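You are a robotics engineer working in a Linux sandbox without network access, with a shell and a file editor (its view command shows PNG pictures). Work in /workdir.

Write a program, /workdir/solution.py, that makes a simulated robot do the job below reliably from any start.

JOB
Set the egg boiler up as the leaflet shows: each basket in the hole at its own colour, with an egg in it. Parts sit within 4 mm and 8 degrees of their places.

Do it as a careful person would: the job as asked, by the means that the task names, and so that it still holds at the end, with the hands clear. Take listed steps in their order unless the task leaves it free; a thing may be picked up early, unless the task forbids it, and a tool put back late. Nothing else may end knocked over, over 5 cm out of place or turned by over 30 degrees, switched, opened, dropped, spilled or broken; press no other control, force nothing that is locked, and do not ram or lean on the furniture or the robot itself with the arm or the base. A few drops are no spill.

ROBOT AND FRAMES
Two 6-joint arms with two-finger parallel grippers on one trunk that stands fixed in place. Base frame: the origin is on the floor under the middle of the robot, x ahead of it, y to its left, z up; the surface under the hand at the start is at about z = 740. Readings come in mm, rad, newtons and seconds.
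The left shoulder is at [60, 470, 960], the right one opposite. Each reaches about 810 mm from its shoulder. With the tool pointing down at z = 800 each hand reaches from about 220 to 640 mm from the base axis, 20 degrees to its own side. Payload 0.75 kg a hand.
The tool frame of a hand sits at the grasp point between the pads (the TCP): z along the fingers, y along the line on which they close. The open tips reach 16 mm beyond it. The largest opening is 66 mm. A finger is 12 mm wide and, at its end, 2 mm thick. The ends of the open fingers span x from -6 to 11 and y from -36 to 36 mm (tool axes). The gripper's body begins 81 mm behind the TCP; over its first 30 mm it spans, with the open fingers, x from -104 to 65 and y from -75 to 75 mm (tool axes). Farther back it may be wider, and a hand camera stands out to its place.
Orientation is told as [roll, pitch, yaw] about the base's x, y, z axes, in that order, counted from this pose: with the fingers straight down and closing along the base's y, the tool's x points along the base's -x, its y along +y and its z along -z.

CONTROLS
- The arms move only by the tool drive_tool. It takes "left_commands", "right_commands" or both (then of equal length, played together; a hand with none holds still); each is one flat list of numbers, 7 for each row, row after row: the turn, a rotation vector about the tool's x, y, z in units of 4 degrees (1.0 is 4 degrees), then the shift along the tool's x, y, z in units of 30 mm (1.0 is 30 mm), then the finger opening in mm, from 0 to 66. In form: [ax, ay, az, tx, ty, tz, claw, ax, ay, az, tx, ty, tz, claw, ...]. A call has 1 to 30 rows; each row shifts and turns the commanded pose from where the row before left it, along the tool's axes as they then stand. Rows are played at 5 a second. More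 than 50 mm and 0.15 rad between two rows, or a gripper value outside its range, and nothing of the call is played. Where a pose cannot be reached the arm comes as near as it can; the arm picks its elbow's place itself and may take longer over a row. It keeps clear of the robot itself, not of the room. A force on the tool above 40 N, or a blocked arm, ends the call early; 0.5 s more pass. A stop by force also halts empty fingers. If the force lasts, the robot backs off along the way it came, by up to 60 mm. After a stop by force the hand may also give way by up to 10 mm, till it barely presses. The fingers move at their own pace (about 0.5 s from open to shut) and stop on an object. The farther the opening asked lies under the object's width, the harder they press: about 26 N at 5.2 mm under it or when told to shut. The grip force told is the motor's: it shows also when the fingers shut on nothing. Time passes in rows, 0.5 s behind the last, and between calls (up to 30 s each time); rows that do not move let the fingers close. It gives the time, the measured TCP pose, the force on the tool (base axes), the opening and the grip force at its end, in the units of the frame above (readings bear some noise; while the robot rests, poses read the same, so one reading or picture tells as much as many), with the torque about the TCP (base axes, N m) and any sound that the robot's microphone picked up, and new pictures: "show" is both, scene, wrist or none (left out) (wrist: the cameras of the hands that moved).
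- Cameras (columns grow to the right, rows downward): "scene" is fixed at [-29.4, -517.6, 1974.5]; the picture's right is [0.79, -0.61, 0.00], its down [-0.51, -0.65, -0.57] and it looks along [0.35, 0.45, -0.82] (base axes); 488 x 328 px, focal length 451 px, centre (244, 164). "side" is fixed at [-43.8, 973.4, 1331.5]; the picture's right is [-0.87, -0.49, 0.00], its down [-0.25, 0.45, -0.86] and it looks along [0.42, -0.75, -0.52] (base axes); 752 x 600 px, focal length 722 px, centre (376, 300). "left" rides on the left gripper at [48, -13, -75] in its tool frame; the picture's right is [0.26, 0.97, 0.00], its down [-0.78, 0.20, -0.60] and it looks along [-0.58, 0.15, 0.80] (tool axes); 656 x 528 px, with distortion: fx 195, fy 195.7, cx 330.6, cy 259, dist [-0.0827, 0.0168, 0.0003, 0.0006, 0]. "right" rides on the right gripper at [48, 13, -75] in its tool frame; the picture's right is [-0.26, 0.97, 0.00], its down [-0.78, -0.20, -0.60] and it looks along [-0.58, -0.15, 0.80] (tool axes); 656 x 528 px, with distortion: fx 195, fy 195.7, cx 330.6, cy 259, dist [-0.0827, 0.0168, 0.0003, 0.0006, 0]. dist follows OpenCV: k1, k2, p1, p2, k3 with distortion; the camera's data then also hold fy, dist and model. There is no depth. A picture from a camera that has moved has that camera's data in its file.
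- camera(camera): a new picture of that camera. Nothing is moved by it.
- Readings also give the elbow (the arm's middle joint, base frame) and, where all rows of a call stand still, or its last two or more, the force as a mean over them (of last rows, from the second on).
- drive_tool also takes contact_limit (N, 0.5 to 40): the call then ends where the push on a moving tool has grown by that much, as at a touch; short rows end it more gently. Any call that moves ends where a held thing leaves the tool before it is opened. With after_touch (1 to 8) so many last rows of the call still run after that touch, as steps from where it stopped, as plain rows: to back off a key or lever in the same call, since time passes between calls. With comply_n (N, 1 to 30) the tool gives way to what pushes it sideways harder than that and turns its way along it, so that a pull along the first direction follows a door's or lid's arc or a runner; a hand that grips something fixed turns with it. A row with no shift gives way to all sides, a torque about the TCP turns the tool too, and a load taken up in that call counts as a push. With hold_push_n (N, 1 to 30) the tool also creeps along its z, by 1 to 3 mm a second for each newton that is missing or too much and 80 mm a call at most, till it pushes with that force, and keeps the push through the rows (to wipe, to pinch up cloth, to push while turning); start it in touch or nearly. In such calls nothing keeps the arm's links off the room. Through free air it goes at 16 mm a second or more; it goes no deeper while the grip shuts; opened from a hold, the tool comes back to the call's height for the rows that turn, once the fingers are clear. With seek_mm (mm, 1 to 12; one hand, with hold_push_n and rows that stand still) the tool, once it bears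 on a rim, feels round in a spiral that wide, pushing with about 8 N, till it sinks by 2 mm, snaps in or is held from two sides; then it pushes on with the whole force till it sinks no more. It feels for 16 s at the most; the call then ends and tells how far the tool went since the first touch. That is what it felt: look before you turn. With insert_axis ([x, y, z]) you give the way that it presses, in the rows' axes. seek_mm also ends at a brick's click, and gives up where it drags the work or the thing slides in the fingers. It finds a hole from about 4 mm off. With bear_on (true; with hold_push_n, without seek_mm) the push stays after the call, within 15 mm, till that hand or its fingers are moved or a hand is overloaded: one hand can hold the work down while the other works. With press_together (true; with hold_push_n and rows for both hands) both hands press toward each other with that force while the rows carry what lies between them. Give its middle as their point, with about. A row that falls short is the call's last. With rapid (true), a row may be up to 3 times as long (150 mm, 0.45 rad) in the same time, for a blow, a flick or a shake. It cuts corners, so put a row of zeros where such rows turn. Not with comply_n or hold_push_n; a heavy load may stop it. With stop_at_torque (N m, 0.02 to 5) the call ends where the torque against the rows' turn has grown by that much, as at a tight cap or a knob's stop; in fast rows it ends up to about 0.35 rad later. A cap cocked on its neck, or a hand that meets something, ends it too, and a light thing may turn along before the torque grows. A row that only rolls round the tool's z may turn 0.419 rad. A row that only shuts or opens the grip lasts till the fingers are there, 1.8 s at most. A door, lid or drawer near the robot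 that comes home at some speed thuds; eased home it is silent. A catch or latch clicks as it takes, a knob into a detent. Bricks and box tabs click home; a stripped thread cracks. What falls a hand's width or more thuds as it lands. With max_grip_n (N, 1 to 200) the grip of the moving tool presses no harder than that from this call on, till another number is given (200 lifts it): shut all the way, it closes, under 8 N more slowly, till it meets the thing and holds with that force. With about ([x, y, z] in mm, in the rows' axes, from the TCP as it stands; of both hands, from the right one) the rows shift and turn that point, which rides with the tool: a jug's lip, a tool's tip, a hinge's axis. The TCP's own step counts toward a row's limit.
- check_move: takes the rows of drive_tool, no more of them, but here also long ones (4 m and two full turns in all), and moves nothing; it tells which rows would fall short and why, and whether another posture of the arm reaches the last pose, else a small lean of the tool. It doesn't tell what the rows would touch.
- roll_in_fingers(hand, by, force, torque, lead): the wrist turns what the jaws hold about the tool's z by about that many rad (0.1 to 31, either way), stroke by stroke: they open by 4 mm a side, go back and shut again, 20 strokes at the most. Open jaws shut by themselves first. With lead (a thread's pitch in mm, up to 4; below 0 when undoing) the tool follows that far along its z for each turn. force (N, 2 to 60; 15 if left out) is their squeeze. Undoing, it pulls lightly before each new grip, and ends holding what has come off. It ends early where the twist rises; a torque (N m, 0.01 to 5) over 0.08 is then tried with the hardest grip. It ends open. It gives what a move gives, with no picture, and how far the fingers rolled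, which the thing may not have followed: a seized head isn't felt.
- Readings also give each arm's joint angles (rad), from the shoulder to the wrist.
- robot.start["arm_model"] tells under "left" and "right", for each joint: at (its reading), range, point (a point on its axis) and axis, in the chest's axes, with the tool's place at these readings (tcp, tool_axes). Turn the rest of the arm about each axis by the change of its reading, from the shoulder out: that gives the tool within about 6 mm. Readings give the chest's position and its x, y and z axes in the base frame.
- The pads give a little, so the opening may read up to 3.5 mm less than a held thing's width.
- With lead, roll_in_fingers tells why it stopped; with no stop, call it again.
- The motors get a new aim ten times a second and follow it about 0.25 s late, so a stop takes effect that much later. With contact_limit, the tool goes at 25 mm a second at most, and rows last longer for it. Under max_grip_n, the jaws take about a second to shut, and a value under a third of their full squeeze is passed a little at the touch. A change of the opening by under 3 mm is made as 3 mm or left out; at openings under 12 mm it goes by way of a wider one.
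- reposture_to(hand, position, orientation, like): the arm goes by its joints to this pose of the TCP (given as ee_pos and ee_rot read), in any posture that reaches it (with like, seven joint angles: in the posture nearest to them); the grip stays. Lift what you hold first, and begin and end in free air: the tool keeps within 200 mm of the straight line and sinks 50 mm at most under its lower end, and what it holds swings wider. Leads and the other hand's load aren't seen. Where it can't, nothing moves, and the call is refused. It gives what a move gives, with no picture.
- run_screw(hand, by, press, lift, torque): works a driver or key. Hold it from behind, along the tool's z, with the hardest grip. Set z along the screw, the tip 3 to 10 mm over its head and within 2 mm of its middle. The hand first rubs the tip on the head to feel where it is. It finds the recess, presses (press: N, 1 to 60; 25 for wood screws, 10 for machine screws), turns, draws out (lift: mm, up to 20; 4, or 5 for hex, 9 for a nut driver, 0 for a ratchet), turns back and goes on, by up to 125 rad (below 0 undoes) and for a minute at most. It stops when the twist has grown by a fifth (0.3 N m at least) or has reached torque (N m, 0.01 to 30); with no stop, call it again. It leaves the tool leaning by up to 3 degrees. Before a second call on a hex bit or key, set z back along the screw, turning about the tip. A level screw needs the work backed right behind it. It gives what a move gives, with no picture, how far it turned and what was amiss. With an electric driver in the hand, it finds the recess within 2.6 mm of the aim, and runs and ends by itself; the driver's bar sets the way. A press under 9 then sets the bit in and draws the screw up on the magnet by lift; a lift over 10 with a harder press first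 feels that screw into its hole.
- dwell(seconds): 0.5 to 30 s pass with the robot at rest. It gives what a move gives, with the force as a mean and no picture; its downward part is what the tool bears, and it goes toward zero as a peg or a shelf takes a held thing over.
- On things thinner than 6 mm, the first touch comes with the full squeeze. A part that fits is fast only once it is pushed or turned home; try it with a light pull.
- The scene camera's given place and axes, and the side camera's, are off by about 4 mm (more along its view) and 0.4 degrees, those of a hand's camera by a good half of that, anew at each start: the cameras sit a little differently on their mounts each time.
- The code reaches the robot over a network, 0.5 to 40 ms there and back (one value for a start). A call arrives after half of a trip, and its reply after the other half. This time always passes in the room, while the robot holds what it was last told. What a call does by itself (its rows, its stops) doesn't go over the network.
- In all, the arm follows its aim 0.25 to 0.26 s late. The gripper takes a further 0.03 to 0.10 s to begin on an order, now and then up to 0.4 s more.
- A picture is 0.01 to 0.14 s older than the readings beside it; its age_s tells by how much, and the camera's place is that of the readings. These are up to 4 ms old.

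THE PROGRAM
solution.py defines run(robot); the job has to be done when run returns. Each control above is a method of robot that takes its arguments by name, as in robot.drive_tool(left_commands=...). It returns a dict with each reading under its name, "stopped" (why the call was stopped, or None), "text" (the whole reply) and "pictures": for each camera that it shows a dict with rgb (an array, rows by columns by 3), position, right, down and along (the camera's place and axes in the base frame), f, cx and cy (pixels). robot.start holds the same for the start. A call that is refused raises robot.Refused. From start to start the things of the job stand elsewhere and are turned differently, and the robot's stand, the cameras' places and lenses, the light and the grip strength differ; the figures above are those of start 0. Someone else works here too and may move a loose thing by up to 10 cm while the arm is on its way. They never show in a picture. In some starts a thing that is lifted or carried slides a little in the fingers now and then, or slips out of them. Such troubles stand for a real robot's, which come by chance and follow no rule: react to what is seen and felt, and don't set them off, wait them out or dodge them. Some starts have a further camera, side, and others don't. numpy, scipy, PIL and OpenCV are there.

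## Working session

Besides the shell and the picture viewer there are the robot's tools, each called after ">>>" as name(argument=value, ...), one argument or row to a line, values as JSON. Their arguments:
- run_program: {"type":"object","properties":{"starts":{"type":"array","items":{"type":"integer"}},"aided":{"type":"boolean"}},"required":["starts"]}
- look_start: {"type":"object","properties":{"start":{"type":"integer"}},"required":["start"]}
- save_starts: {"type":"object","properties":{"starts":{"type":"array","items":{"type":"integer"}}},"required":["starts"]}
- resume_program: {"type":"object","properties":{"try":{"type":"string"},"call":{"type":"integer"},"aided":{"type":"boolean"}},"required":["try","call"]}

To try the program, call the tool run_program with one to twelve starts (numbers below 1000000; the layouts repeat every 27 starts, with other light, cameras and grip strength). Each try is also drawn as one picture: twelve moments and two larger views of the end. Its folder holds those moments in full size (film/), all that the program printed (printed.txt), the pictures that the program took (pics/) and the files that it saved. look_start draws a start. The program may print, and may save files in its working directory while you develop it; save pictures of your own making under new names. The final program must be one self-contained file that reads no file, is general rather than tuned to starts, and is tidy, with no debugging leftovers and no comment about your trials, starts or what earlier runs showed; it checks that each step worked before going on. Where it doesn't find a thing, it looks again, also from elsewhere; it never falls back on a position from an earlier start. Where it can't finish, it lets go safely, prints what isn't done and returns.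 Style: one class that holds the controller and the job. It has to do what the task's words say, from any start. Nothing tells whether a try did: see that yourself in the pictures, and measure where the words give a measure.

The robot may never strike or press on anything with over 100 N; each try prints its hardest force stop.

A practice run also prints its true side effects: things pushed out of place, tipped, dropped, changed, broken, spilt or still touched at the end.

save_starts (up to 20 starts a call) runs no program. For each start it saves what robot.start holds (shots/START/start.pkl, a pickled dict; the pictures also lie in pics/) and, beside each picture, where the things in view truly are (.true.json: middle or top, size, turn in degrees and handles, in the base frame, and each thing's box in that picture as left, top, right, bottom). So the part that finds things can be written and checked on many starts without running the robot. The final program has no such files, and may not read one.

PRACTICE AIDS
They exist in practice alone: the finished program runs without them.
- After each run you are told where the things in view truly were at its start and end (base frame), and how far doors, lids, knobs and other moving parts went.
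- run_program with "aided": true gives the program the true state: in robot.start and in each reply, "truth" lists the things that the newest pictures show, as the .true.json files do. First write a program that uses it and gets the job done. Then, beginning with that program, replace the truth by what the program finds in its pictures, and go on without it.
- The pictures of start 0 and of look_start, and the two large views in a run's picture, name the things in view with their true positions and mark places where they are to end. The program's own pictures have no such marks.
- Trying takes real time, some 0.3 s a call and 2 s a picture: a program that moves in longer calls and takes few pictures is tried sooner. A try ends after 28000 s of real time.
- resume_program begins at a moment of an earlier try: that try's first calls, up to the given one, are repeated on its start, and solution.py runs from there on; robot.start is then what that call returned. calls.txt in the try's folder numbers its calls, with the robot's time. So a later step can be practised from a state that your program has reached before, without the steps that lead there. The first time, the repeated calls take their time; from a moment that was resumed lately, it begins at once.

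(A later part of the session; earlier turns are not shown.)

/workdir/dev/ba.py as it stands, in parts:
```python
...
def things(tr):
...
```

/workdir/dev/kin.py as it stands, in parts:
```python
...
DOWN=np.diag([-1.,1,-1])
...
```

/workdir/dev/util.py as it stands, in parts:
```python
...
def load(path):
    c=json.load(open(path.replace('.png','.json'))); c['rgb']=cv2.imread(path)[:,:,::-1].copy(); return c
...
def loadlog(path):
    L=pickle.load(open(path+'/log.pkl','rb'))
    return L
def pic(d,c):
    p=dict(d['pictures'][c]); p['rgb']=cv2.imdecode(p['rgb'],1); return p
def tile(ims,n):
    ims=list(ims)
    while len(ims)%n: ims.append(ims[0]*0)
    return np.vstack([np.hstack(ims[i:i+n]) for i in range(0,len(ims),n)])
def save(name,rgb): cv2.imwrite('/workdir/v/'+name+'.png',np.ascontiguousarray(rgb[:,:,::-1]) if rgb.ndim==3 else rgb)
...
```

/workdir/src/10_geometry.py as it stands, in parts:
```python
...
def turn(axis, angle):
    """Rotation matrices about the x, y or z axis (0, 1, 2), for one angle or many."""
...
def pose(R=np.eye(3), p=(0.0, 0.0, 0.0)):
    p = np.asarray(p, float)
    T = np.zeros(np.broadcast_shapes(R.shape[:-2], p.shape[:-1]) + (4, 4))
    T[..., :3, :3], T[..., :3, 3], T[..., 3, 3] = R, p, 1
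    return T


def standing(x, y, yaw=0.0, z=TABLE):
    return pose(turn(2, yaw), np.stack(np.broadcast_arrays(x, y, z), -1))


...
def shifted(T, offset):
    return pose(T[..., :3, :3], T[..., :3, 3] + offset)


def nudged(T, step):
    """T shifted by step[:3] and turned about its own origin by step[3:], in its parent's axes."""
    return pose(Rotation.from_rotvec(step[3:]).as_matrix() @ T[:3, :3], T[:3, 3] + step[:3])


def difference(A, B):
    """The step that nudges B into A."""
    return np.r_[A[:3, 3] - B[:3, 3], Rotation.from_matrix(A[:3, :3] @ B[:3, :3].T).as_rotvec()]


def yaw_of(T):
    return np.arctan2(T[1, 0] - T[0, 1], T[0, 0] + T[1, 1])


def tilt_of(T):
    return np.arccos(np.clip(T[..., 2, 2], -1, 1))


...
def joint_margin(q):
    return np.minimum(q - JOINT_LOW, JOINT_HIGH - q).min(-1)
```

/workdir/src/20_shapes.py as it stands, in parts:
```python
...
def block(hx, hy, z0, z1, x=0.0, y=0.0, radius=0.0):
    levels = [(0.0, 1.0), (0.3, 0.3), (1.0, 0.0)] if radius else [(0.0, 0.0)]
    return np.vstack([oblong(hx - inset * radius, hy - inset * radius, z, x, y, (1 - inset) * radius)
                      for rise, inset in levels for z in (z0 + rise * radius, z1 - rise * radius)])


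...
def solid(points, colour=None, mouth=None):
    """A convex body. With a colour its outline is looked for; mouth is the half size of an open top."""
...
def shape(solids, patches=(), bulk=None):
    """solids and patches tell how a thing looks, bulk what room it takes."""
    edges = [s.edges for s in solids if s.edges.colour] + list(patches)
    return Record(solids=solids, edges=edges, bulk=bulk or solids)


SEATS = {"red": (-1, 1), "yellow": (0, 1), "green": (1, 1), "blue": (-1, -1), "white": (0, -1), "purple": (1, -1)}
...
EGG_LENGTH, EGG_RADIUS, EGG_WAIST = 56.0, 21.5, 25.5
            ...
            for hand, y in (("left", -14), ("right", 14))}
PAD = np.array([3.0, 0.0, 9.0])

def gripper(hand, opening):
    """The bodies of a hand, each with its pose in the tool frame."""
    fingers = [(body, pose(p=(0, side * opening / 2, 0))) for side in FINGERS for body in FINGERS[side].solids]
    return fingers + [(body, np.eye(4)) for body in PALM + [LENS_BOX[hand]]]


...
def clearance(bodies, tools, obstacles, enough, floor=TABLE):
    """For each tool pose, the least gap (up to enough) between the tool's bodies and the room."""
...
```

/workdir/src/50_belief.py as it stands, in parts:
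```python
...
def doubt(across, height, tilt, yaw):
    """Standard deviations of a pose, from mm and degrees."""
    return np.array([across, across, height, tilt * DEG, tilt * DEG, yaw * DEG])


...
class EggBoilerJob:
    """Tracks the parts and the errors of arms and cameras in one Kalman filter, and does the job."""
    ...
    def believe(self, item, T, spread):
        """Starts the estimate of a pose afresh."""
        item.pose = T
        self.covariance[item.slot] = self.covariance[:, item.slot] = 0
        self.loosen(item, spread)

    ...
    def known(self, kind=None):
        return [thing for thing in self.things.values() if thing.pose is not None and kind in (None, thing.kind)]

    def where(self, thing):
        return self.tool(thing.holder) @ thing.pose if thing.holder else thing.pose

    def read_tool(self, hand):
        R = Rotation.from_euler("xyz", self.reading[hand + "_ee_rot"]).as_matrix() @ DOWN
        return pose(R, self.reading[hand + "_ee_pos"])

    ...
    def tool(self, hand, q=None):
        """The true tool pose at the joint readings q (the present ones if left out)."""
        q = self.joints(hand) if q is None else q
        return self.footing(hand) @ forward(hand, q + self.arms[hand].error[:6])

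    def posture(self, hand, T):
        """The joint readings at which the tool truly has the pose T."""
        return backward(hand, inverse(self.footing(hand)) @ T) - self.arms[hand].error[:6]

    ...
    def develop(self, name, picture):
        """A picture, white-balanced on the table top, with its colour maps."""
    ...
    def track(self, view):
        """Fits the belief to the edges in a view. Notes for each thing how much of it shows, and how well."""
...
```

```bash
cd /workdir && cat dev/util.py dev/ba.py dev/exp1.py
```

```text
import numpy as np, cv2, json
def load(path):
    c=json.load(open(path.replace('.png','.json'))); c['rgb']=cv2.imread(path)[:,:,::-1].copy(); return c
def camT(c):
    T=np.eye(4); T[:3,:3]=np.array([c['right'],c['down'],c['along']]).T; T[:3,3]=c['position']; return T
def proj(c,P,T=None):
    if T is None: T=camT(c)
    q=(np.asarray(P,float)-T[:3,3])@T[:3,:3]
    x=q[...,0]/q[...,2]; y=q[...,1]/q[...,2]
    if 'dist' in c:
        k1,k2,p1,p2,k3=c['dist']; r2=x*x+y*y; s=1+k1*r2+k2*r2*r2
        x,y=x*s+2*p1*x*y+p2*(r2+2*x*x),y*s+p1*(r2+2*y*y)+2*p2*x*y
    return np.stack([c['f']*x+c['cx'],c.get('fy',c['f'])*y+c['cy']],-1)
import pickle
def loadlog(path):
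    L=pickle.load(open(path+'/log.pkl','rb'))
    return L
def pic(d,c):
    p=dict(d['pictures'][c]); p['rgb']=cv2.imdecode(p['rgb'],1); return p
def tile(ims,n):
    ims=list(ims)
    while len(ims)%n: ims.append(ims[0]*0)
    return np.vstack([np.hstack(ims[i:i+n]) for i in range(0,len(ims),n)])
def save(name,rgb): cv2.imwrite('/workdir/v/'+name+'.png',np.ascontiguousarray(rgb[:,:,::-1]) if rgb.ndim==3 else rgb)
def plane(c,T,u0,u1,v0,v1,f,sc=6,gamma=1,grid=10,Tc=None):
    U,V=np.meshgrid(np.arange(u0,u1,np.sign(u1-u0)/sc),np.arange(v0,v1,np.sign(v1-v0)/sc))
    P=np.stack(np.broadcast_arrays(*f(U,V)),-1)@T[:3,:3].T+T[:3,3]
    uv=(proj(c,P,Tc)-c.get('half',0)).astype(np.float32)
    im=cv2.remap(c['rgb'],uv[...,0],uv[...,1],cv2.INTER_CUBIC)
    im=(255*(im/255.)**gamma).astype(np.uint8)
    if grid:
        o=im.copy()
        for u in np.arange(np.ceil(min(u0,u1)/grid)*grid,max(u0,u1),grid):
            x=int(abs(u-u0)*sc);cv2.line(o,(x,0),(x,9999),(255,255,0),1);cv2.putText(im,'%d'%u,(x+1,10),0,.35,(255,0,0),1)
        for v in np.arange(np.ceil(min(v0,v1)/grid)*grid,max(v0,v1),grid):
            y=int(abs(v-v0)*sc);cv2.line(o,(0,y),(9999,y),(255,255,0),1);cv2.putText(im,'%d'%v,(1,y-1),0,.35,(255,0,0),1)
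        im=cv2.addWeighted(im,.7,o,.3,0)
    return im
import sys,glob
exec(''.join(open(f).read() for f in sorted(glob.glob('/workdir/src/[123]0_*.py'))))
from util import loadlog,pic,tile,save,camT,pickle,plane
import kin
np.set_printoptions(precision=2,suppress=True,linewidth=200)
BC=['red','yellow','green','blue','white','purple']
def shapes():
    S={'boiler':boiler_shape(),'pan':pan_shape(),'rack':rack_shape(),'egg':egg_shape(),'flat':flat_shape(),'leaflet':leaflet_shape()}
    for c in BC: S[c]=basket_shape(c)
    return S
def things(tr):
    out=[];nb=0
    for t in tr:
        k={'egg boiler':'boiler','water pan':'pan','basket rack':'rack','egg basket':'basket','brown egg':'egg','egg flat':'flat','leaflet':'leaflet'}.get(t['name'])
        if not k: continue
        T=standing(*t['centre'][:2],t['yaw']*DEG,t['foot_top_z'][0])
        if k=='basket': k=BC[nb];nb+=1;T=T@pose(p=[0,-5,0])
        out.append([k,T])
    return out
def mkview(p):
    rgb=p['rgb'].astype(np.float32);H,W=rgb.shape[:2]
    lens=Record(fx=p['f'],fy=p.get('fy',p['f']),cx=p['cx'],cy=p['cy'],dist=p.get('dist',np.zeros(5)),width=W,height=455 if 'dist' in p else H)
    cam=camT(p);cam[:3,:3]=Rotation.from_matrix(cam[:3,:3]).as_matrix()
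    g=np.stack(np.meshgrid(np.arange(260,760,12.),np.arange(-400,700,12.),[TABLE]),-1).reshape(-1,3)
    uv,ok=project(lens,cam,g);c=sample(rgb,uv[ok]);c=c[(c[:,1]>1.04*(c[:,0]+c[:,2])/2)&(c[:,1]>50)]
    rgb=cv2.GaussianBlur(rgb*(TABLE_RGB/np.median(c,0)).astype(np.float32),(0,0),.6)
    return Record(lens=lens,camera=cam,tone=np.sqrt(rgb+4),maps=colour_maps(rgb),rgb=rgb)
FING=[solid(np.array([[x,s*y,z] for x0,x1,z,t in ((-3,7,16.5,2),(-18,29,-52,22),(-18,29,-75,22)) for x in (x0,x1) for y in (0,t)])) for s in (-1,1)]
def collect(view,cam,TH,S,occ):
    eye=cam[:3,3];R=[]
    for i,(k,T) in enumerate(TH):
        for j,e in enumerate(S[k].edges):
            m=showing(e,T,eye)
            R.append((apply(T,e.middle[m]),e.span[m]@T[:3,:3].T,e.outward[m]@T[:3,:3].T,np.full(m.sum(),i),np.full(m.sum(),j),np.full(m.sum(),e.colour),e.middle[m]))
    P,Sp,O,I,Jx,C,Lc=[np.concatenate(x) for x in zip(*R)]
    uv,ok=project(view.lens,cam,P)
    for i,(k,T) in enumerate(TH):
        for b in S[k].solids:
            m=ok&(I!=i);ok[m]&=~hidden_by(b,T,eye,P[m],1.5)
            m=ok&(I==i);ok[m]&=~hidden_by(b,T,eye,P[m],-.3)
    for b,T in occ: ok[ok]&=~hidden_by(b,T,eye,P[ok],1.5)
    P,Sp,O,I,Jx,C,Lc,uv=[x[ok] for x in (P,Sp,O,I,Jx,C,Lc,uv)]
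    D=np.stack([(project(view.lens,cam,P+d*.01)[0]-uv)/.01 for d in np.eye(3)],-1)
    t=(D@Sp[:,:,None])[...,0];ln=np.linalg.norm(t,axis=1);n=unit(t)[:,::-1]*[1,-1]
    g=(n[:,None]@D)[:,0];s=np.sign((g*O).sum(1))[:,None];n=n*s;g=g*s
    return Record(P=P,I=I,J=Jx,C=C,L=Lc,uv=uv,n=n,g=g,w=np.minimum(1,ln/5))
def soft(off,q,pred,sig):
    e=off-pred[:,None];k=q*np.exp(-.5*(e/sig)**2);tot=k.sum(1)
    return (k*off).sum(1)/(tot+1e-12),tot/(tot+.15)
def fitcam(view,cam,TH,S,occf,reaches=(24,8,4)):
    for reach in reaches:
        E=collect(view,cam,TH,S,occf(cam));off,q=edge_candidates(view,E.uv,E.n,E.C,reach)
        J=-np.c_[E.g,np.cross(E.P-cam[:3,3],E.g)];x=np.zeros(6)
        for sig in np.geomspace(reach*.6,max(.8,reach/8),10):
            z,w=soft(off,q,J@x,sig);W=w*E.w/sig**2
            A=J.T@(J*W[:,None]);x=np.linalg.solve(A+np.diag([1/4.]*3+[1/.05**2]*3)*(1 if reach>10 else .1),J.T@(W*z))
        E.z=z-J@x;E.q=w;cam=nudged(cam,x)
    return cam,E,A
def draw(view,E,sc=2):
    im=cv2.resize(np.clip(view.rgb,0,255).astype(np.uint8),None,fx=sc,fy=sc,interpolation=cv2.INTER_CUBIC)
    for u,q in zip(E.uv,E.q): cv2.circle(im,tuple(int(x) for x in (u+.5)*sc),1,(0,255,255) if q>.5 else (255,0,255),-1)
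    return im
def dataset(run):
    L=loadlog('/workdir/runs/'+run);tr=list(L[0][3]['truth'])
    tr+=[x for t,h,q,d in L for x in d['truth'] if x['name']=='leaflet'][:1]
    return L,things(tr)
def occfor(d,h):
    M=inverse(camT(d['pictures'][h]))@kin.readT(d,h);g=d[h+'_gripper_width']
    return lambda cam:[(b,cam@M@pose(p=[0,s*g/2,0])) for b,s in zip(FING,(-1,1))]
def run(robot):
    b=Bot(robot);tr=robot.start['truth'];rng=np.random.default_rng(int(tr[0]['centre'][1]))
    boiler=np.array([t for t in tr if t['name']=='egg boiler'][0]['centre'])
    first=abs(boiler[1]-197)<1
    park={h:ik(h,frame(DOWN,[330,SH[h][1]*.9,1000])) for h in SH}
    if first:
        T=frame(rz(.27)@ry(.62)@DOWN,[540,-330,790]);b.go('right',ik('right',frame(T[:3,:3],[420,-340,930])));b.go('right',ik('right',frame(T[:3,:3],[480,-350,810])))
        for g in (66,60,54,48,42,36,30,24,18,12,6,0,66):
            for h in SH:
                b.g[h]=g;b.go(h,b.q[h],'finger','wrist',hold=3)
        b.go('right',ik('right',frame(T[:3,:3],[420,-340,930])))
        b.go('right',ik('right',frame(DOWN,[420,-120,920])))
        for k,(p,t) in enumerate((([425,25,890],-.9),([425,100,960],-.9))):
            b.go('left',ik('left',frame(rz(-np.pi/2-.15)@ry(t)@DOWN,p)))
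            for yaw in (-1.57,-.78,0,.78,1.57,3.14):
                b.go('right',ik('right',frame(rz(yaw)@DOWN,[420,-120,920])))
                b.go('left',b.q['left'],'other','wrist');b.rec('side',None,robot.camera(camera='side'))
    for h in SH: b.go(h,park[h])
    for h,N in (('left',70),('right',40)):
        L=[]
        while len(L)<N:
            t=tr[rng.integers(len(tr))] if rng.random()<.6 else tr[rng.integers(3)]
            c=np.array(t['centre']);out=np.arctan2(*(c-SH[h])[[1,0]])+rng.normal()*.6
            R=rz(out)@ry(-rng.uniform(-.3,.9))@rz(rng.uniform(-3,3)*(1 if rng.random()<.5 else .4))@DOWN
            p=c+[*rng.normal(size=2)*50,0];p[2]=rng.uniform(890,950);p[:2]-=R[:2,2]*80
            q=ik(h,frame(R,p))
            if q is None or q[4]<.35 or abs(q[3])>1.3 or p[0]>620: continue
            L.append(q)
        while L:
            i=np.argmin([np.abs((q-b.q[h])*[3,3,3,1,1,1]).max() for q in L]);q=L.pop(i)
            if min(fk(h,b.q[h]+(q-b.q[h])*k/10)[2,3] for k in range(11))<885:
                m=(q+b.q[h])/2;m[1]-=.2;b.go(h,m)
            b.go(h,q,'cal','wrist',hold=2)
        m=b.q[h].copy();m[1]-=.2;b.go(h,m);b.go(h,park[h])
    b.rec('scene',None,robot.camera(camera='scene'))
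    b.save()
```

View /workdir/start0/pics/000_side.png

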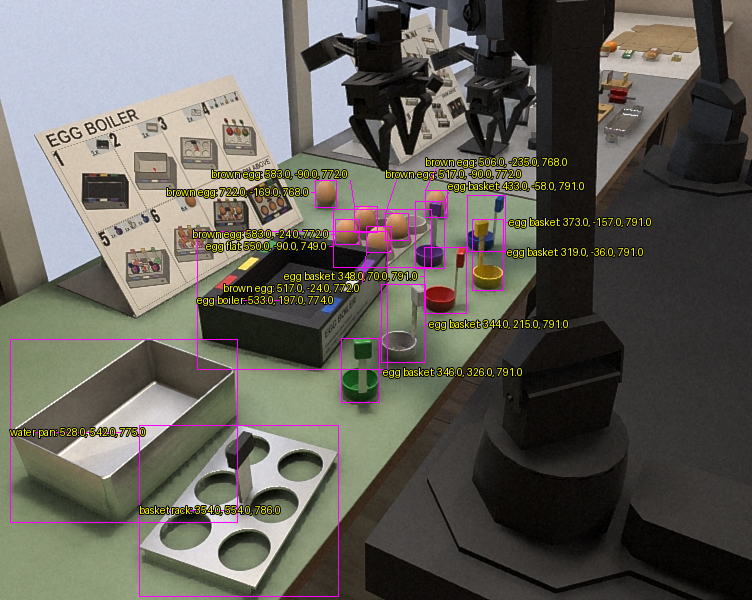

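View /workdir/shots/0/pics/000_scene.png

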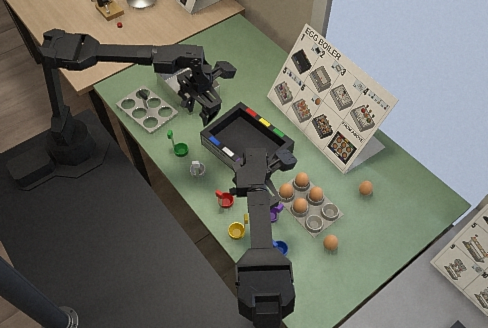

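```bash
cd /workdir && ls shots/0/pics runs/005_start0 && cat dev/kin.py && python3 -c "
import pickle
s=pickle.load(open('shots/0/start.pkl','rb'));print(s.keys());print(s['text']);print({k:(v if k!='rgb' else v.shape) for k,v in s['pictures']['left'].items()})
"; head -c 1500 shots/5/pics/*scene.true.json
```

```text
runs/005_start0:
calls.txt
film
film.png
log.pkl
pics
printed.txt
solution.py

shots/0/pics:
000_left.json
000_left.png
000_left.true.json
000_right.json
000_right.png
000_right.true.json
000_scene.json
000_scene.png
000_scene.true.json
000_side.json
000_side.png
000_side.true.json
import numpy as np, pickle, time, cv2
from scipy.spatial.transform import Rotation as Rot
DOWN=np.diag([-1.,1,-1])
SH={'left':np.array([60.,470,960]),'right':np.array([60.,-470,960])}
MIRROR={'left':np.array([-1,1,1,-1,1,-1.]),'right':np.ones(6)}
LO=np.array([-3.054,-1.815,0.035,-3.054,-1.83,-3.054]);HI=np.array([3.054,1.2217,3.106,3.054,2.199,3.054])
def rz(a): c,s=np.cos(a),np.sin(a); return np.array([[c,-s,0],[s,c,0],[0,0,1.]])
def ry(a): c,s=np.cos(a),np.sin(a); return np.array([[c,0,s],[0,1.,0],[-s,0,c]])
def rx(a): c,s=np.cos(a),np.sin(a); return np.array([[1.,0,0],[0,c,-s],[0,s,c]])
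def frame(R,p):
    T=np.eye(4);T[:3,:3]=R;T[:3,3]=p;return T
def fk(h,q):
    A=rz(q[0]);e=SH[h]+A@ry(q[1])@[59.55,0,300];B=A@ry(q[1]+q[2]);w=e+B[:,2]*300
    R=B@rz(q[3])@ry(q[4])@rz(q[5]);return frame(R,w+R[:,2]*199.75)
def ik(h,T):
    w=T[:3,3]-T[:3,2]*199.75-SH[h];L=np.hypot(59.55,300);b=np.arctan2(59.55,300)
    r=np.hypot(w[0],w[1]);c=(w@w-L*L-9e4)/(600*L)
    if abs(c)>.99: return None
    e=np.arccos(c);q0=np.arctan2(w[1],w[0]);q1=np.arctan2(r,w[2])-np.arctan2(300*np.sin(e),L+300*c)-b;q2=e+b
    M=(rz(q0)@ry(q1+q2)).T@T[:3,:3]
    q=np.array([q0,q1,q2,np.arctan2(M[1,2],M[0,2]),np.arccos(np.clip(M[2,2],-1,1)),np.arctan2(M[2,1],-M[2,0])])
    return q if (q>LO+.05).all() and (q<HI-.05).all() else None
def joints(r,h): return np.array(r[h+'_joint angles'])[[0,1,3,4,5,6]]*MIRROR[h]
def readT(r,h): return frame(Rot.from_euler('xyz',r[h+'_ee_rot']).as_matrix()@DOWN,r[h+'_ee_pos'])
class Bot:
    def __init__(s,robot):
        s.r=robot;s.log=[];s.q={};s.g={'left':66,'right':66}
        s.rec('start',None,robot.start)
        for h in SH:
            s.q[h]=joints(robot.start,h);T=fk(h,s.q[h])
            s.rec('rep',h,robot.reposture_to(hand=h,position=list(T[:3,3]),orientation=list(Rot.from_matrix(T[:3,:3]@DOWN).as_euler('xyz'))))
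    def rec(s,tag,h,r):
        d=dict(r);d['pictures']={c:{k:(cv2.imencode('.png',v)[1] if k=='rgb' else v) for k,v in p.items()} for c,p in r['pictures'].items()}
        if 'clock' in r: s.last=r
        s.log.append((tag,h,{k:v.copy() for k,v in s.q.items()},d));return r
    def go(s,h,q,tag='go',show=None,hold=1):
        q0=s.q[h]
        for n in range(1,200):
            Ts=[fk(h,q0+(q-q0)*k/n) for k in range(n+1)];rows=[]
            for a,b in zip(Ts,Ts[1:]):
                D=np.linalg.inv(a)@b;rows.append([*Rot.from_matrix(D[:3,:3]).as_rotvec()/np.radians(4),*D[:3,3]/30,s.g[h]])
            rows=np.array(rows)
            if np.linalg.norm(rows[:,:3],axis=1).max()<2.1 and np.linalg.norm(rows[:,3:6],axis=1).max()<1.6: break
        rows=np.vstack([rows]+[[0,0,0,0,0,0,s.g[h]]]*hold);s.q[h]=q
        for i in range(0,len(rows),30):
            kw={h+'_commands':[float(x) for x in rows[i:i+30].ravel()]}
            if show and i+30>=len(rows): kw['show']=show
            r=s.r.drive_tool(**kw)
            if r['stopped']: print('STOP',r['stopped'])
        return s.rec(tag,h,r)
    def save(s): pickle.dump(s.log,open('log.pkl','wb'))
dict_keys(['stopped', 'text', 'clock', 'left_ee_pos', 'left_ee_rot', 'left_ft_force', 'left_torque', 'left_gripper_width', 'left_grasp_force', 'left_joint angles', 'left_elbow', 'right_ee_pos', 'right_ee_rot', 'right_ft_force', 'right_torque', 'right_gripper_width', 'right_grasp_force', 'right_joint angles', 'right_elbow', 'chest position', 'chest axes', 'pictures', 'arm_model'])
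clock: 0.0
left_ee_pos: [367.9, 196.0, 1030.8]
left_ee_rot: [0.009, 0.014, -0.002]
left_ft_force: [0.1, 0.2, -0.6]
left_torque: [-0.01, 0.05, -0.01]
left_gripper_width: 66.0
left_grasp_force: 0.0
left_joint angles: [0.726, 0.194, 0.0, 1.419, 0.002, 1.546, 0.723]
left_elbow: [146.9, 393.0, 1243.2]
right_ee_pos: [341.9, -83.7, 969.4]
right_ee_rot: [-0.014, 0.009, 0.004]
right_ft_force: [0.4, 0.6, -0.3]
right_torque: [0.02, 0.0, 0.02]
right_gripper_width: 66.0
right_grasp_force: 0.1
right_joint angles: [0.941, 0.449, 0.0, 1.243, 0.0, 1.47, 0.935]
right_elbow: [167.8, -322.2, 1205.2]
chest position: [-0.1, -0.1, 960.1]
chest axes: [[1.0, 0.0004, 0.0], [-0.0004, 1.0, 0.0], [0.0, 0.0, 1.0]]
{'position': array([ 321.2,  182.4, 1107.2]), 'right': array([-0.2553,  0.9668,  0.0135]), 'down': array([0.7834, 0.1987, 0.5888]), 'along': array([ 0.5665,  0.1609, -0.8081]), 'f': 195.0, 'cx': 330.6, 'cy': 259.0, 'fy': 195.7, 'dist': array([-0.0827,  0.0168,  0.0003,  0.0006,  0.    ]), 'model': 'radial', 'age_s': 0.124, 'rgb': (528, 656, 3)}
{"time_s": 0.0, "things": [{"name": "egg boiler", "centre": [448.0, 185.0, 774.0], "size": [250.0, 192.0, 68.0], "yaw": -90.0, "tilt": 0, "foot_top_z": [740.0, 808.0], "box": [159, 126, 251, 199]}, {"name": "water pan", "centre": [501.0, 455.0, 775.0], "size": [212.0, 147.0, 70.0], "yaw": -93.0, "tilt": 0, "foot_top_z": [740.0, 810.0], "box": [96, 171, 188, 250]}, {"name": "basket rack", "centre": [302.0, 519.0, 786.0], "size": [196.0, 131.0, 92.0], "yaw": -94.0, "tilt": 0, "foot_top_z": [740.0, 832.0], "box": [156, 218, 242, 291]}, {"name": "egg basket", "centre": [295.0, 102.0, 791.0], "size": [50.0, 60.0, 102.0], "yaw": 50.0, "tilt": 0, "foot_top_z": [740.0, 842.0], "box": [254, 141, 271, 169]}, {"name": "egg basket", "centre": [329.0, -101.0, 791.0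], "size": [50.0, 60.0, 102.0], "yaw": -91.0, "tilt": 0, "foot_top_z": [740.0, 842.0], "box": [266, 104, 282, 136]}, {"name": "egg basket", "centre": [305.0, 362.0, 791.0], "size": [50.0, 60.0, 102.0], "yaw": -84.0, "tilt": 0, "foot_top_z": [740.0, 842.0], "box": [213, 182, 237, 221]}, {"name": "egg basket", "centre": [302.0, -227.0, 791.0], "size": [50.0, 60.0, 102.0], "yaw": 26.0, "tilt": 0, "foot_top_z": [740.0, 842.0], "box": [285, 95, 299, 120]}, {"name": "egg basket", "centre": [279.0, 200.0, 791.0], "size": [50.0, 60.0, 102.0], "yaw": -90.0, "tilt": 0, "foot_top_z": [740.0, 842.0], "box": [246, 153, 266, 189]}, {"name": "egg basket", "centre": [343.0, 0.0, 791.0], "size": [50.0, 60.0, 102.0], "yaw": 144.0, "tilt": 0, "foo
```

```bash
cd /workdir && cat > dev/h.py <<'EOF'
import sys,glob,time,pickle,os,json
sys.path.insert(0,'/workdir/dev')
_src=''.join(open(f).read() for f in sorted(glob.glob('/workdir/src/*.py')))
open('/tmp/all.py','w').write(_src)
exec(compile(_src,'/tmp/all.py','exec'))
from util import loadlog,pic,tile,save,camT,plane
np.set_printoptions(precision=2,suppress=True,linewidth=200)
exec(open('/workdir/dev/truth.py').read())
def decode(d):
    d=dict(d);d['pictures']={c:pic(d,c) for c in d['pictures']};return d
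def draw(view,sc=2):
    im=cv2.resize(np.clip(view.rgb,0,255).astype(np.uint8),None,fx=sc,fy=sc,interpolation=cv2.INTER_CUBIC)
    if hasattr(view,'edges'):
        for u,q in zip(view.edges.pixels,view.found): cv2.circle(im,tuple(int(x) for x in (u+.5)*sc),1 if sc>1 else 0,(0,255,255) if q>.5 else (255,0,255),-1)
    return im
EOF
cat > dev/truth.py <<'EOF'
def true_poses(tr):
    out={};nb=0;ne=0
    for t in tr:
        k={'egg boiler':'boiler','water pan':'pan','basket rack':'rack','egg basket':'basket','brown egg':'egg','egg flat':'flat','leaflet':'leaflet'}.get(t['name'])
        if not k or t['centre'][1]<-560 or t['centre'][1]>800: continue
        T=standing(*t['centre'][:2],t['yaw']*DEG,t['foot_top_z'][0])
        if k=='basket': k=list(SEATS)[nb];nb+=1;T=T@pose(p=[0,-5,0])
        if k=='egg': ne+=1;k='egg %d'%ne
        out[k]=T
    return out
EOF
cat > dev/t1.py <<'EOF'
from h import *
run=sys.argv[1]
L=loadlog('/workdir/runs/'+run);tr=list(L[0][3]['truth'])+[x for t,h,q,d in L for x in d['truth'] if x['name']=='leaflet'][:1]
TP=true_poses(tr);rng=np.random.default_rng(1)
job=EggBoilerJob(Record(start=decode(L[0][3])))
for n,T in TP.items():
    sp=doubt(5,.3,.3,5);job.believe(job.things[n],nudged(T,rng.normal(size=6)*sp*.7),sp)
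def rep(tag):
    E=np.array([difference(t.pose,TP[t.name]) for t in job.known() if t.kind!='leaflet'])
    print(tag,'mean',E[:,:3].mean(0),'sd',E[:,:3].std(0),' '.join('%s:%d/%.2f'%(t.name[:3],t.shown,t.match) for t in job.known() if t.shown>3))
ims=[]
for c in ['scene','side','left','right']:
    t0=time.time();v=job.develop(c,job.robot.start['pictures'][c]);job.track(v);rep('%s %.2fs'%(c,time.time()-t0))
    if c in HANDS: ims.append(draw(v,1))
k=0
for tag,h,q,d in L:
    if tag!='cal': continue
    k+=1
    if k%5: continue
    d=decode(d);job.reading=d
    t0=time.time();v=job.develop(h,d['pictures'][h]);before=job.tool(h);job.track(v);x=difference(job.tool(h),before);rep('%s %.2fs %s'%(h,time.time()-t0,x[:3]))
    if k%25==0: ims.append(draw(v,1))
for h in HANDS: e=job.arms[h].error;print(e[:6]/DEG,e[6:9],e[9:]/DEG,job.cameras[h].pose[:3,3])
save('t1',tile(ims[:6],3))
EOF
cd dev && python3 t1.py 005_start21
```

```text
scene 0.33s mean [-0.14 -0.52 -0.02] sd [0.76 1.61 0.13] boi:77/0.77 pan:76/0.81 rac:103/0.84 fla:8/0.67 lea:65/0.78 red:15/0.71 yel:15/0.83 gre:20/0.86 blu:15/0.84 whi:18/0.78 pur:16/0.80 egg:5/0.82 egg:5/0.83 egg:4/0.86 egg:4/0.86 egg:7/0.83 egg:6/0.79
side 0.34s mean [ 0.02 -0.49 -0.02] sd [0.78 1.02 0.14] boi:113/0.82 pan:86/0.79 rac:80/0.73 fla:13/0.84 lea:61/0.71 red:38/0.63 yel:31/0.85 gre:39/0.82 blu:28/0.80 whi:40/0.69 pur:34/0.82 egg:8/0.84 egg:10/0.86 egg:9/0.80 egg:7/0.80 egg:10/0.85 egg:12/0.76
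left 0.35s mean [-0.01 -0.59 -0.02] sd [0.69 1.29 0.14] boi:178/0.72 rac:141/0.81 fla:16/0.81 lea:73/0.66 red:42/0.79 yel:48/0.83 gre:37/0.80 blu:49/0.81 whi:43/0.86 pur:46/0.83 egg:8/0.84
right 0.29s mean [ 0.21 -0.82 -0.02] sd [0.64 1.62 0.18] boi:152/0.66 fla:52/0.81 lea:54/0.65 yel:59/0.82 blu:48/0.81 pur:72/0.79 egg:19/0.81 egg:18/0.79 egg:17/0.83 egg:14/0.82 egg:7/0.74
left 0.21s [-0.64  2.32 -1.43] mean [ 0.23 -0.81 -0.02] sd [0.71 1.43 0.19] boi:94/0.57 pan:86/0.73 rac:183/0.84 gre:48/0.74
left 0.29s [ 0.85  0.2  -0.53] mean [ 0.23 -0.76 -0.03] sd [0.65 1.28 0.12] boi:304/0.66 fla:24/0.87 lea:69/0.65 egg:36/0.77 egg:34/0.77 egg:16/0.84 egg:25/0.83 egg:20/0.73 egg:32/0.68
left 0.27s [-0.62 -0.82 -0.13] mean [ 0.19 -0.71 -0.04] sd [0.65 1.2  0.12] boi:173/0.81 fla:10/0.75 lea:42/0.85 red:78/0.72 yel:20/0.80 blu:23/0.83 whi:41/0.70 pur:13/0.68 egg:11/0.79 egg:10/0.76 egg:8/0.82 egg:10/0.84 egg:9/0.65 egg:10/0.74
left 0.31s [-0.3   0.26 -0.51] mean [ 0.17 -0.68 -0.04] sd [0.63 1.17 0.13] boi:211/0.62 rac:203/0.84 fla:16/0.87 red:44/0.78 yel:25/0.78 gre:62/0.77 whi:59/0.75 pur:57/0.75 egg:10/0.74 egg:6/0.82
left 0.31s [-0.29 -0.02 -0.16] mean [ 0.19 -0.7  -0.04] sd [0.63 1.19 0.11] boi:179/0.84 rac:18/0.84 fla:12/0.82 lea:25/0.65 red:60/0.74 yel:34/0.82 gre:74/0.77 blu:27/0.83 whi:64/0.76 pur:42/0.78 egg:11/0.83 egg:11/0.77 egg:6/0.82 egg:10/0.81 egg:9/0.80 egg:9/0.79
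left 0.19s [-0.38  0.   -0.16] mean [ 0.18 -0.67 -0.04] sd [0.64 1.13 0.1 ] boi:64/0.77 pan:39/0.77 rac:247/0.82 lea:12/0.85
left 0.15s [0.01 0.05 0.25] mean [ 0.17 -0.67 -0.04] sd [0.63 1.13 0.1 ] pan:127/0.76
left 0.31s [-0.12  0.09 -0.17] mean [ 0.17 -0.67 -0.04] sd [0.59 1.12 0.1 ] boi:136/0.71 pan:152/0.76 rac:199/0.85 lea:7/0.82 red:26/0.78 yel:10/0.79 gre:39/0.83 blu:3/0.86 whi:31/0.67 pur:21/0.76 egg:4/0.72 egg:5/0.80 egg:3/0.84 egg:4/0.85
left 0.22s [-0.01  0.09  0.15] mean [ 0.17 -0.67 -0.04] sd [0.56 1.11 0.1 ] boi:142/0.84 pan:66/0.81 rac:241/0.85 gre:60/0.74 whi:4/0.37
left 0.20s [-0.16  0.14 -0.02] mean [ 0.17 -0.67 -0.05] sd [0.59 1.12 0.11] boi:68/0.63 pan:150/0.78 rac:170/0.76 lea:34/0.85
left 0.27s [ 0.01 -0.1  -0.18] mean [ 0.17 -0.66 -0.05] sd [0.55 1.07 0.18] boi:302/0.69 rac:229/0.76 fla:21/0.87 lea:44/0.85 red:38/0.72 gre:82/0.78 whi:83/0.79 pur:32/0.46 egg:20/0.72 egg:16/0.79
left 0.27s [ 0.09 -0.12  0.07] mean [ 0.17 -0.64 -0.05] sd [0.53 1.05 0.18] boi:196/0.80 fla:10/0.77 lea:43/0.83 red:32/0.71 yel:36/0.80 gre:84/0.77 blu:26/0.83 whi:18/0.65 pur:43/0.77 egg:5/0.77 egg:4/0.83 egg:3/0.81
left 0.33s [ 0.09 -0.04  0.05] mean [ 0.17 -0.64 -0.05] sd [0.51 1.03 0.18] boi:95/0.79 pan:193/0.74 rac:39/0.78 lea:40/0.73 red:21/0.76 yel:14/0.81 gre:9/0.83 blu:10/0.79 whi:26/0.72 pur:11/0.85 egg:4/0.76 egg:4/0.85 egg:9/0.71 egg:8/0.69
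left 0.35s [-0.03 -0.23  0.03] mean [ 0.16 -0.63 -0.05] sd [0.5  0.99 0.18] boi:109/0.66 pan:92/0.75 rac:238/0.83 lea:36/0.72 red:21/0.75 yel:8/0.74 gre:32/0.81 blu:6/0.66 whi:25/0.67 pur:9/0.70 egg:3/0.83 egg:4/0.80
right 0.35s [-8.15  0.7  -0.58] mean [ 0.22 -0.52 -0.05] sd [0.53 0.86 0.19] boi:127/0.67 pan:24/0.68 rac:26/0.50 fla:45/0.78 lea:50/0.69 red:48/0.75 yel:61/0.71 gre:14/0.77 whi:17/0.75 pur:70/0.72 egg:16/0.73 egg:21/0.82 egg:16/0.66 egg:11/0.82 egg:18/0.68
right 0.48s [-0.13 -0.51  0.34] mean [ 0.27 -0.54 -0.05] sd [0.49 0.87 0.18] boi:131/0.67 pan:50/0.64 rac:66/0.56 fla:41/0.81 lea:50/0.58 yel:81/0.75 gre:22/0.77 blu:70/0.70 whi:32/0.70 pur:61/0.77 egg:16/0.81 egg:16/0.82 egg:23/0.79 egg:12/0.83 egg:14/0.70 egg:10/0.60
right 0.30s [-0.04 -0.04 -1.38] mean [ 0.29 -0.48 -0.06] sd [0.48 0.71 0.19] boi:124/0.80 pan:37/0.62 fla:47/0.69 lea:91/0.79 red:64/0.70 whi:13/0.52 egg:29/0.81 egg:14/0.79 egg:32/0.83 egg:43/0.74
right 0.27s [0.25 0.19 0.09] mean [ 0.29 -0.47 -0.06] sd [0.48 0.66 0.19] boi:258/0.70 fla:20/0.84 lea:78/0.67 red:22/0.67 yel:32/0.80 pur:82/0.68 egg:8/0.75 egg:5/0.82 egg:7/0.75
right 0.25s [-0.09 -0.14 -0.02] mean [ 0.29 -0.46 -0.06] sd [0.48 0.64 0.19] boi:39/0.40 fla:66/0.77 lea:18/0.87 yel:49/0.75 blu:27/0.81 pur:69/0.72 egg:28/0.82 egg:25/0.81 egg:21/0.84 egg:30/0.84 egg:15/0.63
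right 0.25s [-0.22  0.2  -0.03] mean [ 0.28 -0.45 -0.06] sd [0.48 0.62 0.19] boi:177/0.80 pan:28/0.63 rac:95/0.62 lea:76/0.74 red:53/0.69 whi:31/0.64
right 0.24s [-0.1   0.27 -0.3 ] mean [ 0.29 -0.44 -0.06] sd [0.47 0.59 0.2 ] boi:194/0.58 rac:250/0.77 red:55/0.70 gre:75/0.79 whi:68/0.78 pur:27/0.44
right 0.36s [-0.07 -0.08 -0.1 ] mean [ 0.3  -0.45 -0.06] sd [0.47 0.61 0.2 ] boi:271/0.71 rac:55/0.81 fla:49/0.81 lea:50/0.85 red:56/0.77 yel:58/0.84 gre:31/0.78 blu:19/0.84 whi:39/0.70 pur:44/0.83 egg:21/0.79 egg:21/0.83 egg:22/0.84 egg:22/0.84 egg:23/0.77 egg:25/0.74
[ 0.21  0.13 -0.15 -0.91 -0.65 -1.7 ] [-1.34  1.2  -0.08] [ 0.06 -0.03 -0.  ] [ 48.63 -12.03 -75.16]
[ 0.39  0.37 -0.14 -2.17 -3.87 -0.25] [-13.45   3.01   0.42] [-0.06 -0.18 -0.  ] [ 45.82  11.72 -74.08]
```

```bash
cd /workdir
cat > src/25_grasps.py <<'EOF'
# ------------------------------------------------------------------ grasps

def holds(point, width, cost, azimuths, pitches, leans=(0,), depth=7.3):
    """Tool poses in a part's frame that pinch it at a point, depth behind the fingertips."""
    pad = pose(p=(-PAD_X, 0, depth - FINGER_END))
    return [Record(pose=pose(turn(2, a * DEG) @ turn(0, lean * DEG) @ turn(1, p * DEG) @ DOWN, point) @ pad,
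                   width=width, cost=cost + 0.5 * (lean / 12) ** 2)
            for a in azimuths for p in pitches for lean in leans]


GRASPS = {
    "pan": [grasp for side in (-1, 1) for grasp in holds((0, side * 72, 64), 2, 0, (0, 180), range(-45, 46, 15))],
    "rack": holds((0, 0, 81), 12, 0, (0, 180), range(-45, 46, 15)) + holds((0, 0, 81), 36, 1, (90, 270), range(-45, 46, 15)),
    "basket": holds((0, 29, 89), 12, 0, (0, 180), range(-60, 61, 10)) + holds((0, 29, 89), 22, 0.2, (90, 270), range(-60, 61, 10)),
    "egg": holds((0, 0, EGG_WAIST), 43, 0, (0,), range(-60, 61, 10), (-12, -6, 0, 6, 12), depth=5.5),
}
SQUEEZE = {"pan": 200, "rack": 200, "basket": 200, "egg": 10}


EOF
python3 - <<'EOF'
import re
p='/workdir/src/20_shapes.py';s=open(p).read()
s=s.replace("PAD = np.array([3.0, 0.0, 9.0])","PAD_X, FINGER_END = 3.0, 16.3\nPLATFORM = solid(block(300, 700, 700, 835, x=-80))")
open(p,'w').write(s)
EOF
cat > src/70_plan.py <<'EOF'

    # -------------------------------------------------------------- planning

    def obstacles(self, but=None):
        loose = [thing for thing in self.known() if thing is not but and not thing.holder]
        return [(PLATFORM, np.eye(4))] + [(body, thing.pose) for thing in loose for body in thing.shape.bulk]

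    def bodies(self, hand):
        """The hand and what it holds."""
        load = self.arms[hand].load
        if load:
            return gripper(hand, self.width(hand)) + [(body, load.pose) for body in load.shape.bulk]
        return gripper(hand, self.arms[hand].opening)

    @staticmethod
    def station(base, poses, gap=7.0, onward=np.inf):
        """A place for a part: the poses that it may have there, in the frame of the thing base if there is one."""
        return Record(base=base, poses=poses, gap=gap, onward=onward, costs={})

    @staticmethod
    def poses_at(station):
        return station.base.pose @ station.poses if station.base else station.poses

    def costs(self, hand, thing, station, grasps):
        """How awkward each grasp is (columns) for each pose at a station (rows)."""
        tools = self.poses_at(station)[:, None] @ np.array([grasp.pose for grasp in grasps])
        lean = np.pi - tilt_of(tools)
        margin = np.minimum(*(joint_margin(self.posture(hand, shifted(tools, rise * UP))) for rise in (0, 50)))
        cost = np.where((margin > 0) & (lean < 63 * DEG),
                        lean ** 2 + np.exp(-np.abs(margin) / 0.12) + np.maximum(tools[..., 2, 0] - 0.2, 0), np.inf)
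        widths = np.array([grasp.width for grasp in grasps])
        for width in set(widths):
            for rise in (0, 20, 45):
                chosen = np.isfinite(cost) & (widths == width)
                gap = clearance(gripper(hand, width + 2 * station.gap), shifted(tools[chosen], rise * UP),
                                self.obstacles(thing), 12)
                cost[chosen] += np.where(gap > -1, np.exp(-gap / 3) * (2 if rise else 4), np.inf)
        return cost + [grasp.cost for grasp in grasps]
EOF
cat > dev/t2.py <<'EOF'
from h import *
s=pickle.load(open('/workdir/shots/0/start.pkl','rb'))
for k in range(27):
    job=EggBoilerJob(Record(start=pickle.load(open('/workdir/shots/%d/start.pkl'%k,'rb'))))
    if k%4==1: print(k,[difference(job.tool(h),job.read_tool(h))[:3] for h in HANDS],job.reading['chest position'],job.cameras['scene'].pose[:3,3],job.cameras['side'].pose[:3,3])
T=job.things
for bx,by,yaw in ((533,197,-90),(450,185,-90),(500,40,0)):
  B=standing(bx,by,yaw*DEG)
  T['boiler'].pose=B;T['pan'].pose=B@pose(p=(0,0,16));T['rack'].pose=B@pose(p=(0,0,17.5))
  for c,(i,j) in SEATS.items(): T[c].pose=T['rack'].pose@standing(63*i,34*j,0 if j>0 else np.pi,0)
  G=holds((0, 0, EGG_WAIST), 43, 0, (0,), range(-40, 41, 5), (-15,-12,-9, -6,-3, 0,3, 6,9, 12,15), depth=5.5)
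  for c in SEATS:
   for drop in (1,5,9):
    st=job.station(T[c],standing(0,0,np.arange(48)*7.5*DEG,2+drop),gap=2.5)
    t0=time.time();C=job.costs('left',T['egg 1'],st,G);i,j=np.unravel_index(C.argmin(),C.shape)
    tool=job.poses_at(st)[i]@G[j].pose
    print(c,drop,'%.2fs'%(time.time()-t0),np.isfinite(C).sum(),'cost %.2f'%C.min(),'yaw',i*7.5,'pitch',j//11*5-40,'lean',j%11*3-15,'gap',clearance(gripper('left',48),tool[None],job.obstacles(),12))
EOF
cd dev && python3 t2.py
```

```text
1 [array([-0.2 ,  0.3 ,  0.47]), array([ 0.08, -0.08,  0.32])] [-0.0, 0.2, 960.1] [  96.4  820.5 1576.9] [-261.8 1592.9 1612.4]
5 [array([-0.59,  0.2 , -0.38]), array([ 0.13, -0.13,  0.3 ])] [-0.2, -0.0, 960.1] [-100.9 1205.3 1578.2] [ 547.6 -731.1 1148.2]
9 [array([-0.17,  0.1 , -0.61]), array([-0.16, -0.49, -0.25])] [-0.1, -0.0, 960.1] [ 745.9  530.  1760.5] [ 198.2 -874.7 1228.8]
13 [array([-0.21, -0.09, -0.33]), array([-0.46, -0.27, -0.42])] [0.0, -0.0, 960.1] [ -10.3 -757.2 1690.1] [ -49.7  977.8 1279.5]
17 [array([ 0.24, -0.46,  0.22]), array([-0.07, -0.03, -0.57])] [0.1, 0.1, 959.9] [   4.3 1249.8 1786.9] [ 185.9 -615.1 1278.6]
21 [array([ 0.11, -0.09,  0.19]), array([ 0.36, -0.14,  0.01])] [0.0, 0.1, 960.0] [ 710.6  861.8 1531.2] [-389.5  700.9 1316.4]
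25 [array([-0.47, -0.21, -0.11]), array([ 0.31, -0.05, -0.28])] [-0.0, 0.0, 959.9] [ 275.2 1037.4 1415.6] [-136.  1709.7 1553.5]
red 1 0.66s 36 cost 3.45 yaw 307.5 pitch 10 lean 0 gap [1.54]
red 5 0.58s 73 cost 2.32 yaw 307.5 pitch 20 lean 3 gap [3.43]
red 9 0.58s 137 cost 2.04 yaw 307.5 pitch 20 lean 3 gap [4.09]
yellow 1 0.56s 245 cost 2.30 yaw 270.0 pitch 5 lean 0 gap [2.11]
yellow 5 0.59s 451 cost 0.83 yaw 270.0 pitch 10 lean 0 gap [5.77]
yellow 9 0.55s 519 cost 0.52 yaw 270.0 pitch 10 lean 0 gap [7.83]
green 1 0.37s 26 cost 4.04 yaw 52.5 pitch -20 lean 0 gap [0.96]
green 5 0.34s 46 cost 2.60 yaw 52.5 pitch -20 lean 0 gap [3.76]
green 9 0.36s 81 cost 2.34 yaw 52.5 pitch -20 lean 3 gap [3.25]
blue 1 0.75s 31 cost 3.44 yaw 232.5 pitch 10 lean 0 gap [1.54]
blue 5 0.76s 61 cost 2.45 yaw 232.5 pitch 20 lean -3 gap [3.43]
blue 9 0.74s 116 cost 2.17 yaw 232.5 pitch 20 lean -3 gap [4.09]
white 1 0.67s 236 cost 2.24 yaw 270.0 pitch 5 lean 0 gap [2.11]
white 5 0.65s 399 cost 0.86 yaw 270.0 pitch 10 lean 0 gap [5.77]
white 9 0.61s 450 cost 0.54 yaw 270.0 pitch 10 lean 0 gap [7.83]
purple 1 0.58s 36 cost 3.56 yaw 307.5 pitch 10 lean 0 gap [1.54]
purple 5 0.46s 68 cost 2.77 yaw 307.5 pitch 20 lean 3 gap [3.43]
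purple 9 0.53s 119 cost 2.47 yaw 307.5 pitch 20 lean 3 gap [4.09]
red 1 0.75s 36 cost 3.41 yaw 307.5 pitch 10 lean 0 gap [1.54]
red 5 0.73s 73 cost 2.30 yaw 307.5 pitch 20 lean 3 gap [3.43]
red 9 0.69s 137 cost 2.03 yaw 307.5 pitch 20 lean 3 gap [4.09]
yellow 1 0.69s 273 cost 2.21 yaw 270.0 pitch 5 lean 0 gap [2.11]
yellow 5 0.74s 488 cost 0.78 yaw 270.0 pitch 10 lean 0 gap [5.77]
yellow 9 0.74s 561 cost 0.47 yaw 270.0 pitch 10 lean 0 gap [7.83]
green 1 0.52s 29 cost 4.00 yaw 52.5 pitch -20 lean 0 gap [0.96]
green 5 0.53s 51 cost 2.56 yaw 52.5 pitch -20 lean 0 gap [3.76]
green 9 0.50s 100 cost 2.30 yaw 52.5 pitch -20 lean 3 gap [3.25]
blue 1 0.71s 28 cost 3.40 yaw 232.5 pitch 10 lean 0 gap [1.54]
blue 5 0.71s 54 cost 2.32 yaw 232.5 pitch 20 lean -3 gap [3.43]
blue 9 0.75s 105 cost 2.04 yaw 232.5 pitch 20 lean -3 gap [4.09]
white 1 0.88s 271 cost 2.19 yaw 270.0 pitch 5 lean 0 gap [2.11]
white 5 0.81s 477 cost 0.78 yaw 270.0 pitch 10 lean 0 gap [5.77]
white 9 0.70s 547 cost 0.47 yaw 270.0 pitch 10 lean 0 gap [7.83]
purple 1 0.60s 36 cost 3.42 yaw 307.5 pitch 10 lean 0 gap [1.54]
purple 5 0.54s 73 cost 2.34 yaw 307.5 pitch 20 lean 3 gap [3.43]
purple 9 0.62s 134 cost 2.06 yaw 307.5 pitch 20 lean 3 gap [4.09]
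red 1 0.48s 9 cost 3.83 yaw 307.5 pitch 10 lean 0 gap [1.54]
red 5 0.53s 20 cost 3.62 yaw 307.5 pitch 10 lean 0 gap [2.16]
red 9 0.44s 50 cost 2.80 yaw 300.0 pitch 10 lean 0 gap [2.28]
yellow 1 0.31s 74 cost 3.05 yaw 105.0 pitch 0 lean 0 gap [2.32]
yellow 5 0.34s 114 cost 1.52 yaw 105.0 pitch 0 lean -3 gap [4.71]
yellow 9 0.37s 129 cost 1.25 yaw 97.5 pitch -5 lean -6 gap [6.44]
green 1 0.19s 0 cost inf yaw 0.0 pitch -40 lean -15 gap [-11.39]
green 5 0.18s 0 cost inf yaw 0.0 pitch -40 lean -15 gap [-11.18]
green 9 0.17s 0 cost inf yaw 0.0 pitch -40 lean -15 gap [-10.8]
blue 1 0.35s 39 cost 3.95 yaw 232.5 pitch 10 lean 0 gap [1.54]
blue 5 0.34s 72 cost 2.56 yaw 232.5 pitch 20 lean -3 gap [3.43]
blue 9 0.35s 115 cost 2.27 yaw 232.5 pitch 20 lean -3 gap [4.09]
white 1 0.26s 76 cost 3.66 yaw 270.0 pitch 20 lean 0 gap [1.2]
white 5 0.29s 186 cost 1.74 yaw 270.0 pitch 20 lean 0 gap [4.96]
white 9 0.29s 225 cost 1.18 yaw 270.0 pitch 20 lean 0 gap [8.72]
purple 1 0.11s 0 cost inf yaw 0.0 pitch -40 lean -15 gap [-5.55]
purple 5 0.12s 3 cost 5.59 yaw 307.5 pitch 25 lean 3 gap [0.54]
purple 9 0.11s 6 cost 4.28 yaw 307.5 pitch 25 lean 0 gap [2.2]
```

```bash
cd /workdir && cat > dev/t3.py <<'EOF'
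from h import *
G=holds((0, 0, EGG_WAIST), 43, 0, (0,), range(-50, 51, 5), (-10,-5, 0,5,10), depth=5.5)
for k in range(27):
    job=EggBoilerJob(Record(start=pickle.load(open('/workdir/shots/%d/start.pkl'%k,'rb'))))
    tr=json.load(open('/workdir/shots/%d/pics/000_scene.true.json'%k))['things'];B=true_poses(tr)['boiler'];T=job.things
    T['boiler'].pose=B;T['pan'].pose=B@pose(p=(0,0,16));T['rack'].pose=B@pose(p=(0,0,17.5))
    for c,(i,j) in SEATS.items(): T[c].pose=T['rack'].pose@standing(63*i,34*j,0 if j>0 else np.pi,0)
    D={c:np.hypot(*(T[c].pose[:3,3]-SHOULDER['left'])[:2]) for c in SEATS}
    print(k,B[:2,3],round(yaw_of(B)/DEG),'far %d'%max(D.values()),end=' ')
    for c in SEATS:
      if D[c]>600:
        st=job.station(T[c],standing(0,0,np.arange(48)*7.5*DEG,2+4),gap=2.5)
        C=job.costs('left',T['egg 1'],st,G);i,j=np.unravel_index(C.argmin(),C.shape)
        tool=job.poses_at(st)[i]@G[j].pose
        print('|',c,int(D[c]),'c%.1f'%C.min(),'p',j//5*5-50,'l',j%5*5-10,'g%.1f'%clearance(gripper('left',48),tool[None],job.obstacles(),12)[0],end=' ')
    print()
EOF
cd dev && python3 t3.py
```

```text
0 [533. 197.] -82 far 612 | green 612 c2.6 p -20 l 0 g3.5 
1 [497. 160.] 87 far 599 
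2 [495. 113.] -80 far 632 | green 632 c2.7 p -20 l 0 g3.5 
3 [532. 233.] -100 far 581 
4 [524.  39.] 4 far 701 | yellow 608 c2.7 p 5 l 0 g3.1 | green 655 cinf p -50 l -10 g-10.8 | blue 618 c3.8 p 20 l -5 g1.7 | white 658 c2.4 p 30 l 0 g3.7 | purple 701 cinf p -50 l -10 g-4.4 
5 [448. 185.] -90 far 546 
6 [539. 179.] -171 far 630 | red 630 c3.0 p 20 l 0 g3.7 
7 [539. 152.] -96 far 635 | yellow 605 c1.2 p 10 l 0 g4.8 | green 635 c2.7 p -20 l 0 g3.5 
8 [534. 241.] -72 far 594 
9 [533.  59.] -76 far 697 | yellow 646 c2.6 p 30 l 0 g3.7 | green 697 cinf p -50 l -10 g-10.8 | white 607 c2.6 p 0 l 5 g3.0 | purple 661 cinf p -50 l -10 g-4.4 
10 [477. 181.] -96 far 568 
11 [488. 200.] -95 far 566 
12 [548. 162.] -103 far 631 | yellow 609 c1.3 p 10 l 0 g4.8 | green 631 c2.7 p -20 l 0 g3.5 
13 [535. 208.] 173 far 613 | red 613 c2.7 p 20 l 0 g3.7 
14 [478. 307.] -90 far 505 
15 [543. 157.] -87 far 640 | yellow 603 c1.2 p 10 l 0 g4.8 | green 640 c2.8 p -20 l 0 g3.5 
16 [512. 271.] -2 far 565 
17 [536. 342.] -84 far 549 
18 [543. 300.] -95 far 563 
19 [480. 135.] -98 far 599 
20 [481. 216.] -94 far 552 
21 [475.  67.] -93 far 646 | yellow 604 c1.2 p 10 l 0 g4.8 | green 646 c2.8 p -20 l 0 g3.5 
22 [505. 294.] -79 far 542 
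23 [517. 197.] -88 far 596 
24 [530. 259.] -92 far 572 
25 [553. 221.] -89 far 613 | green 613 c2.6 p -20 l 0 g3.5 
26 [479. 152.] -82 far 595 
```

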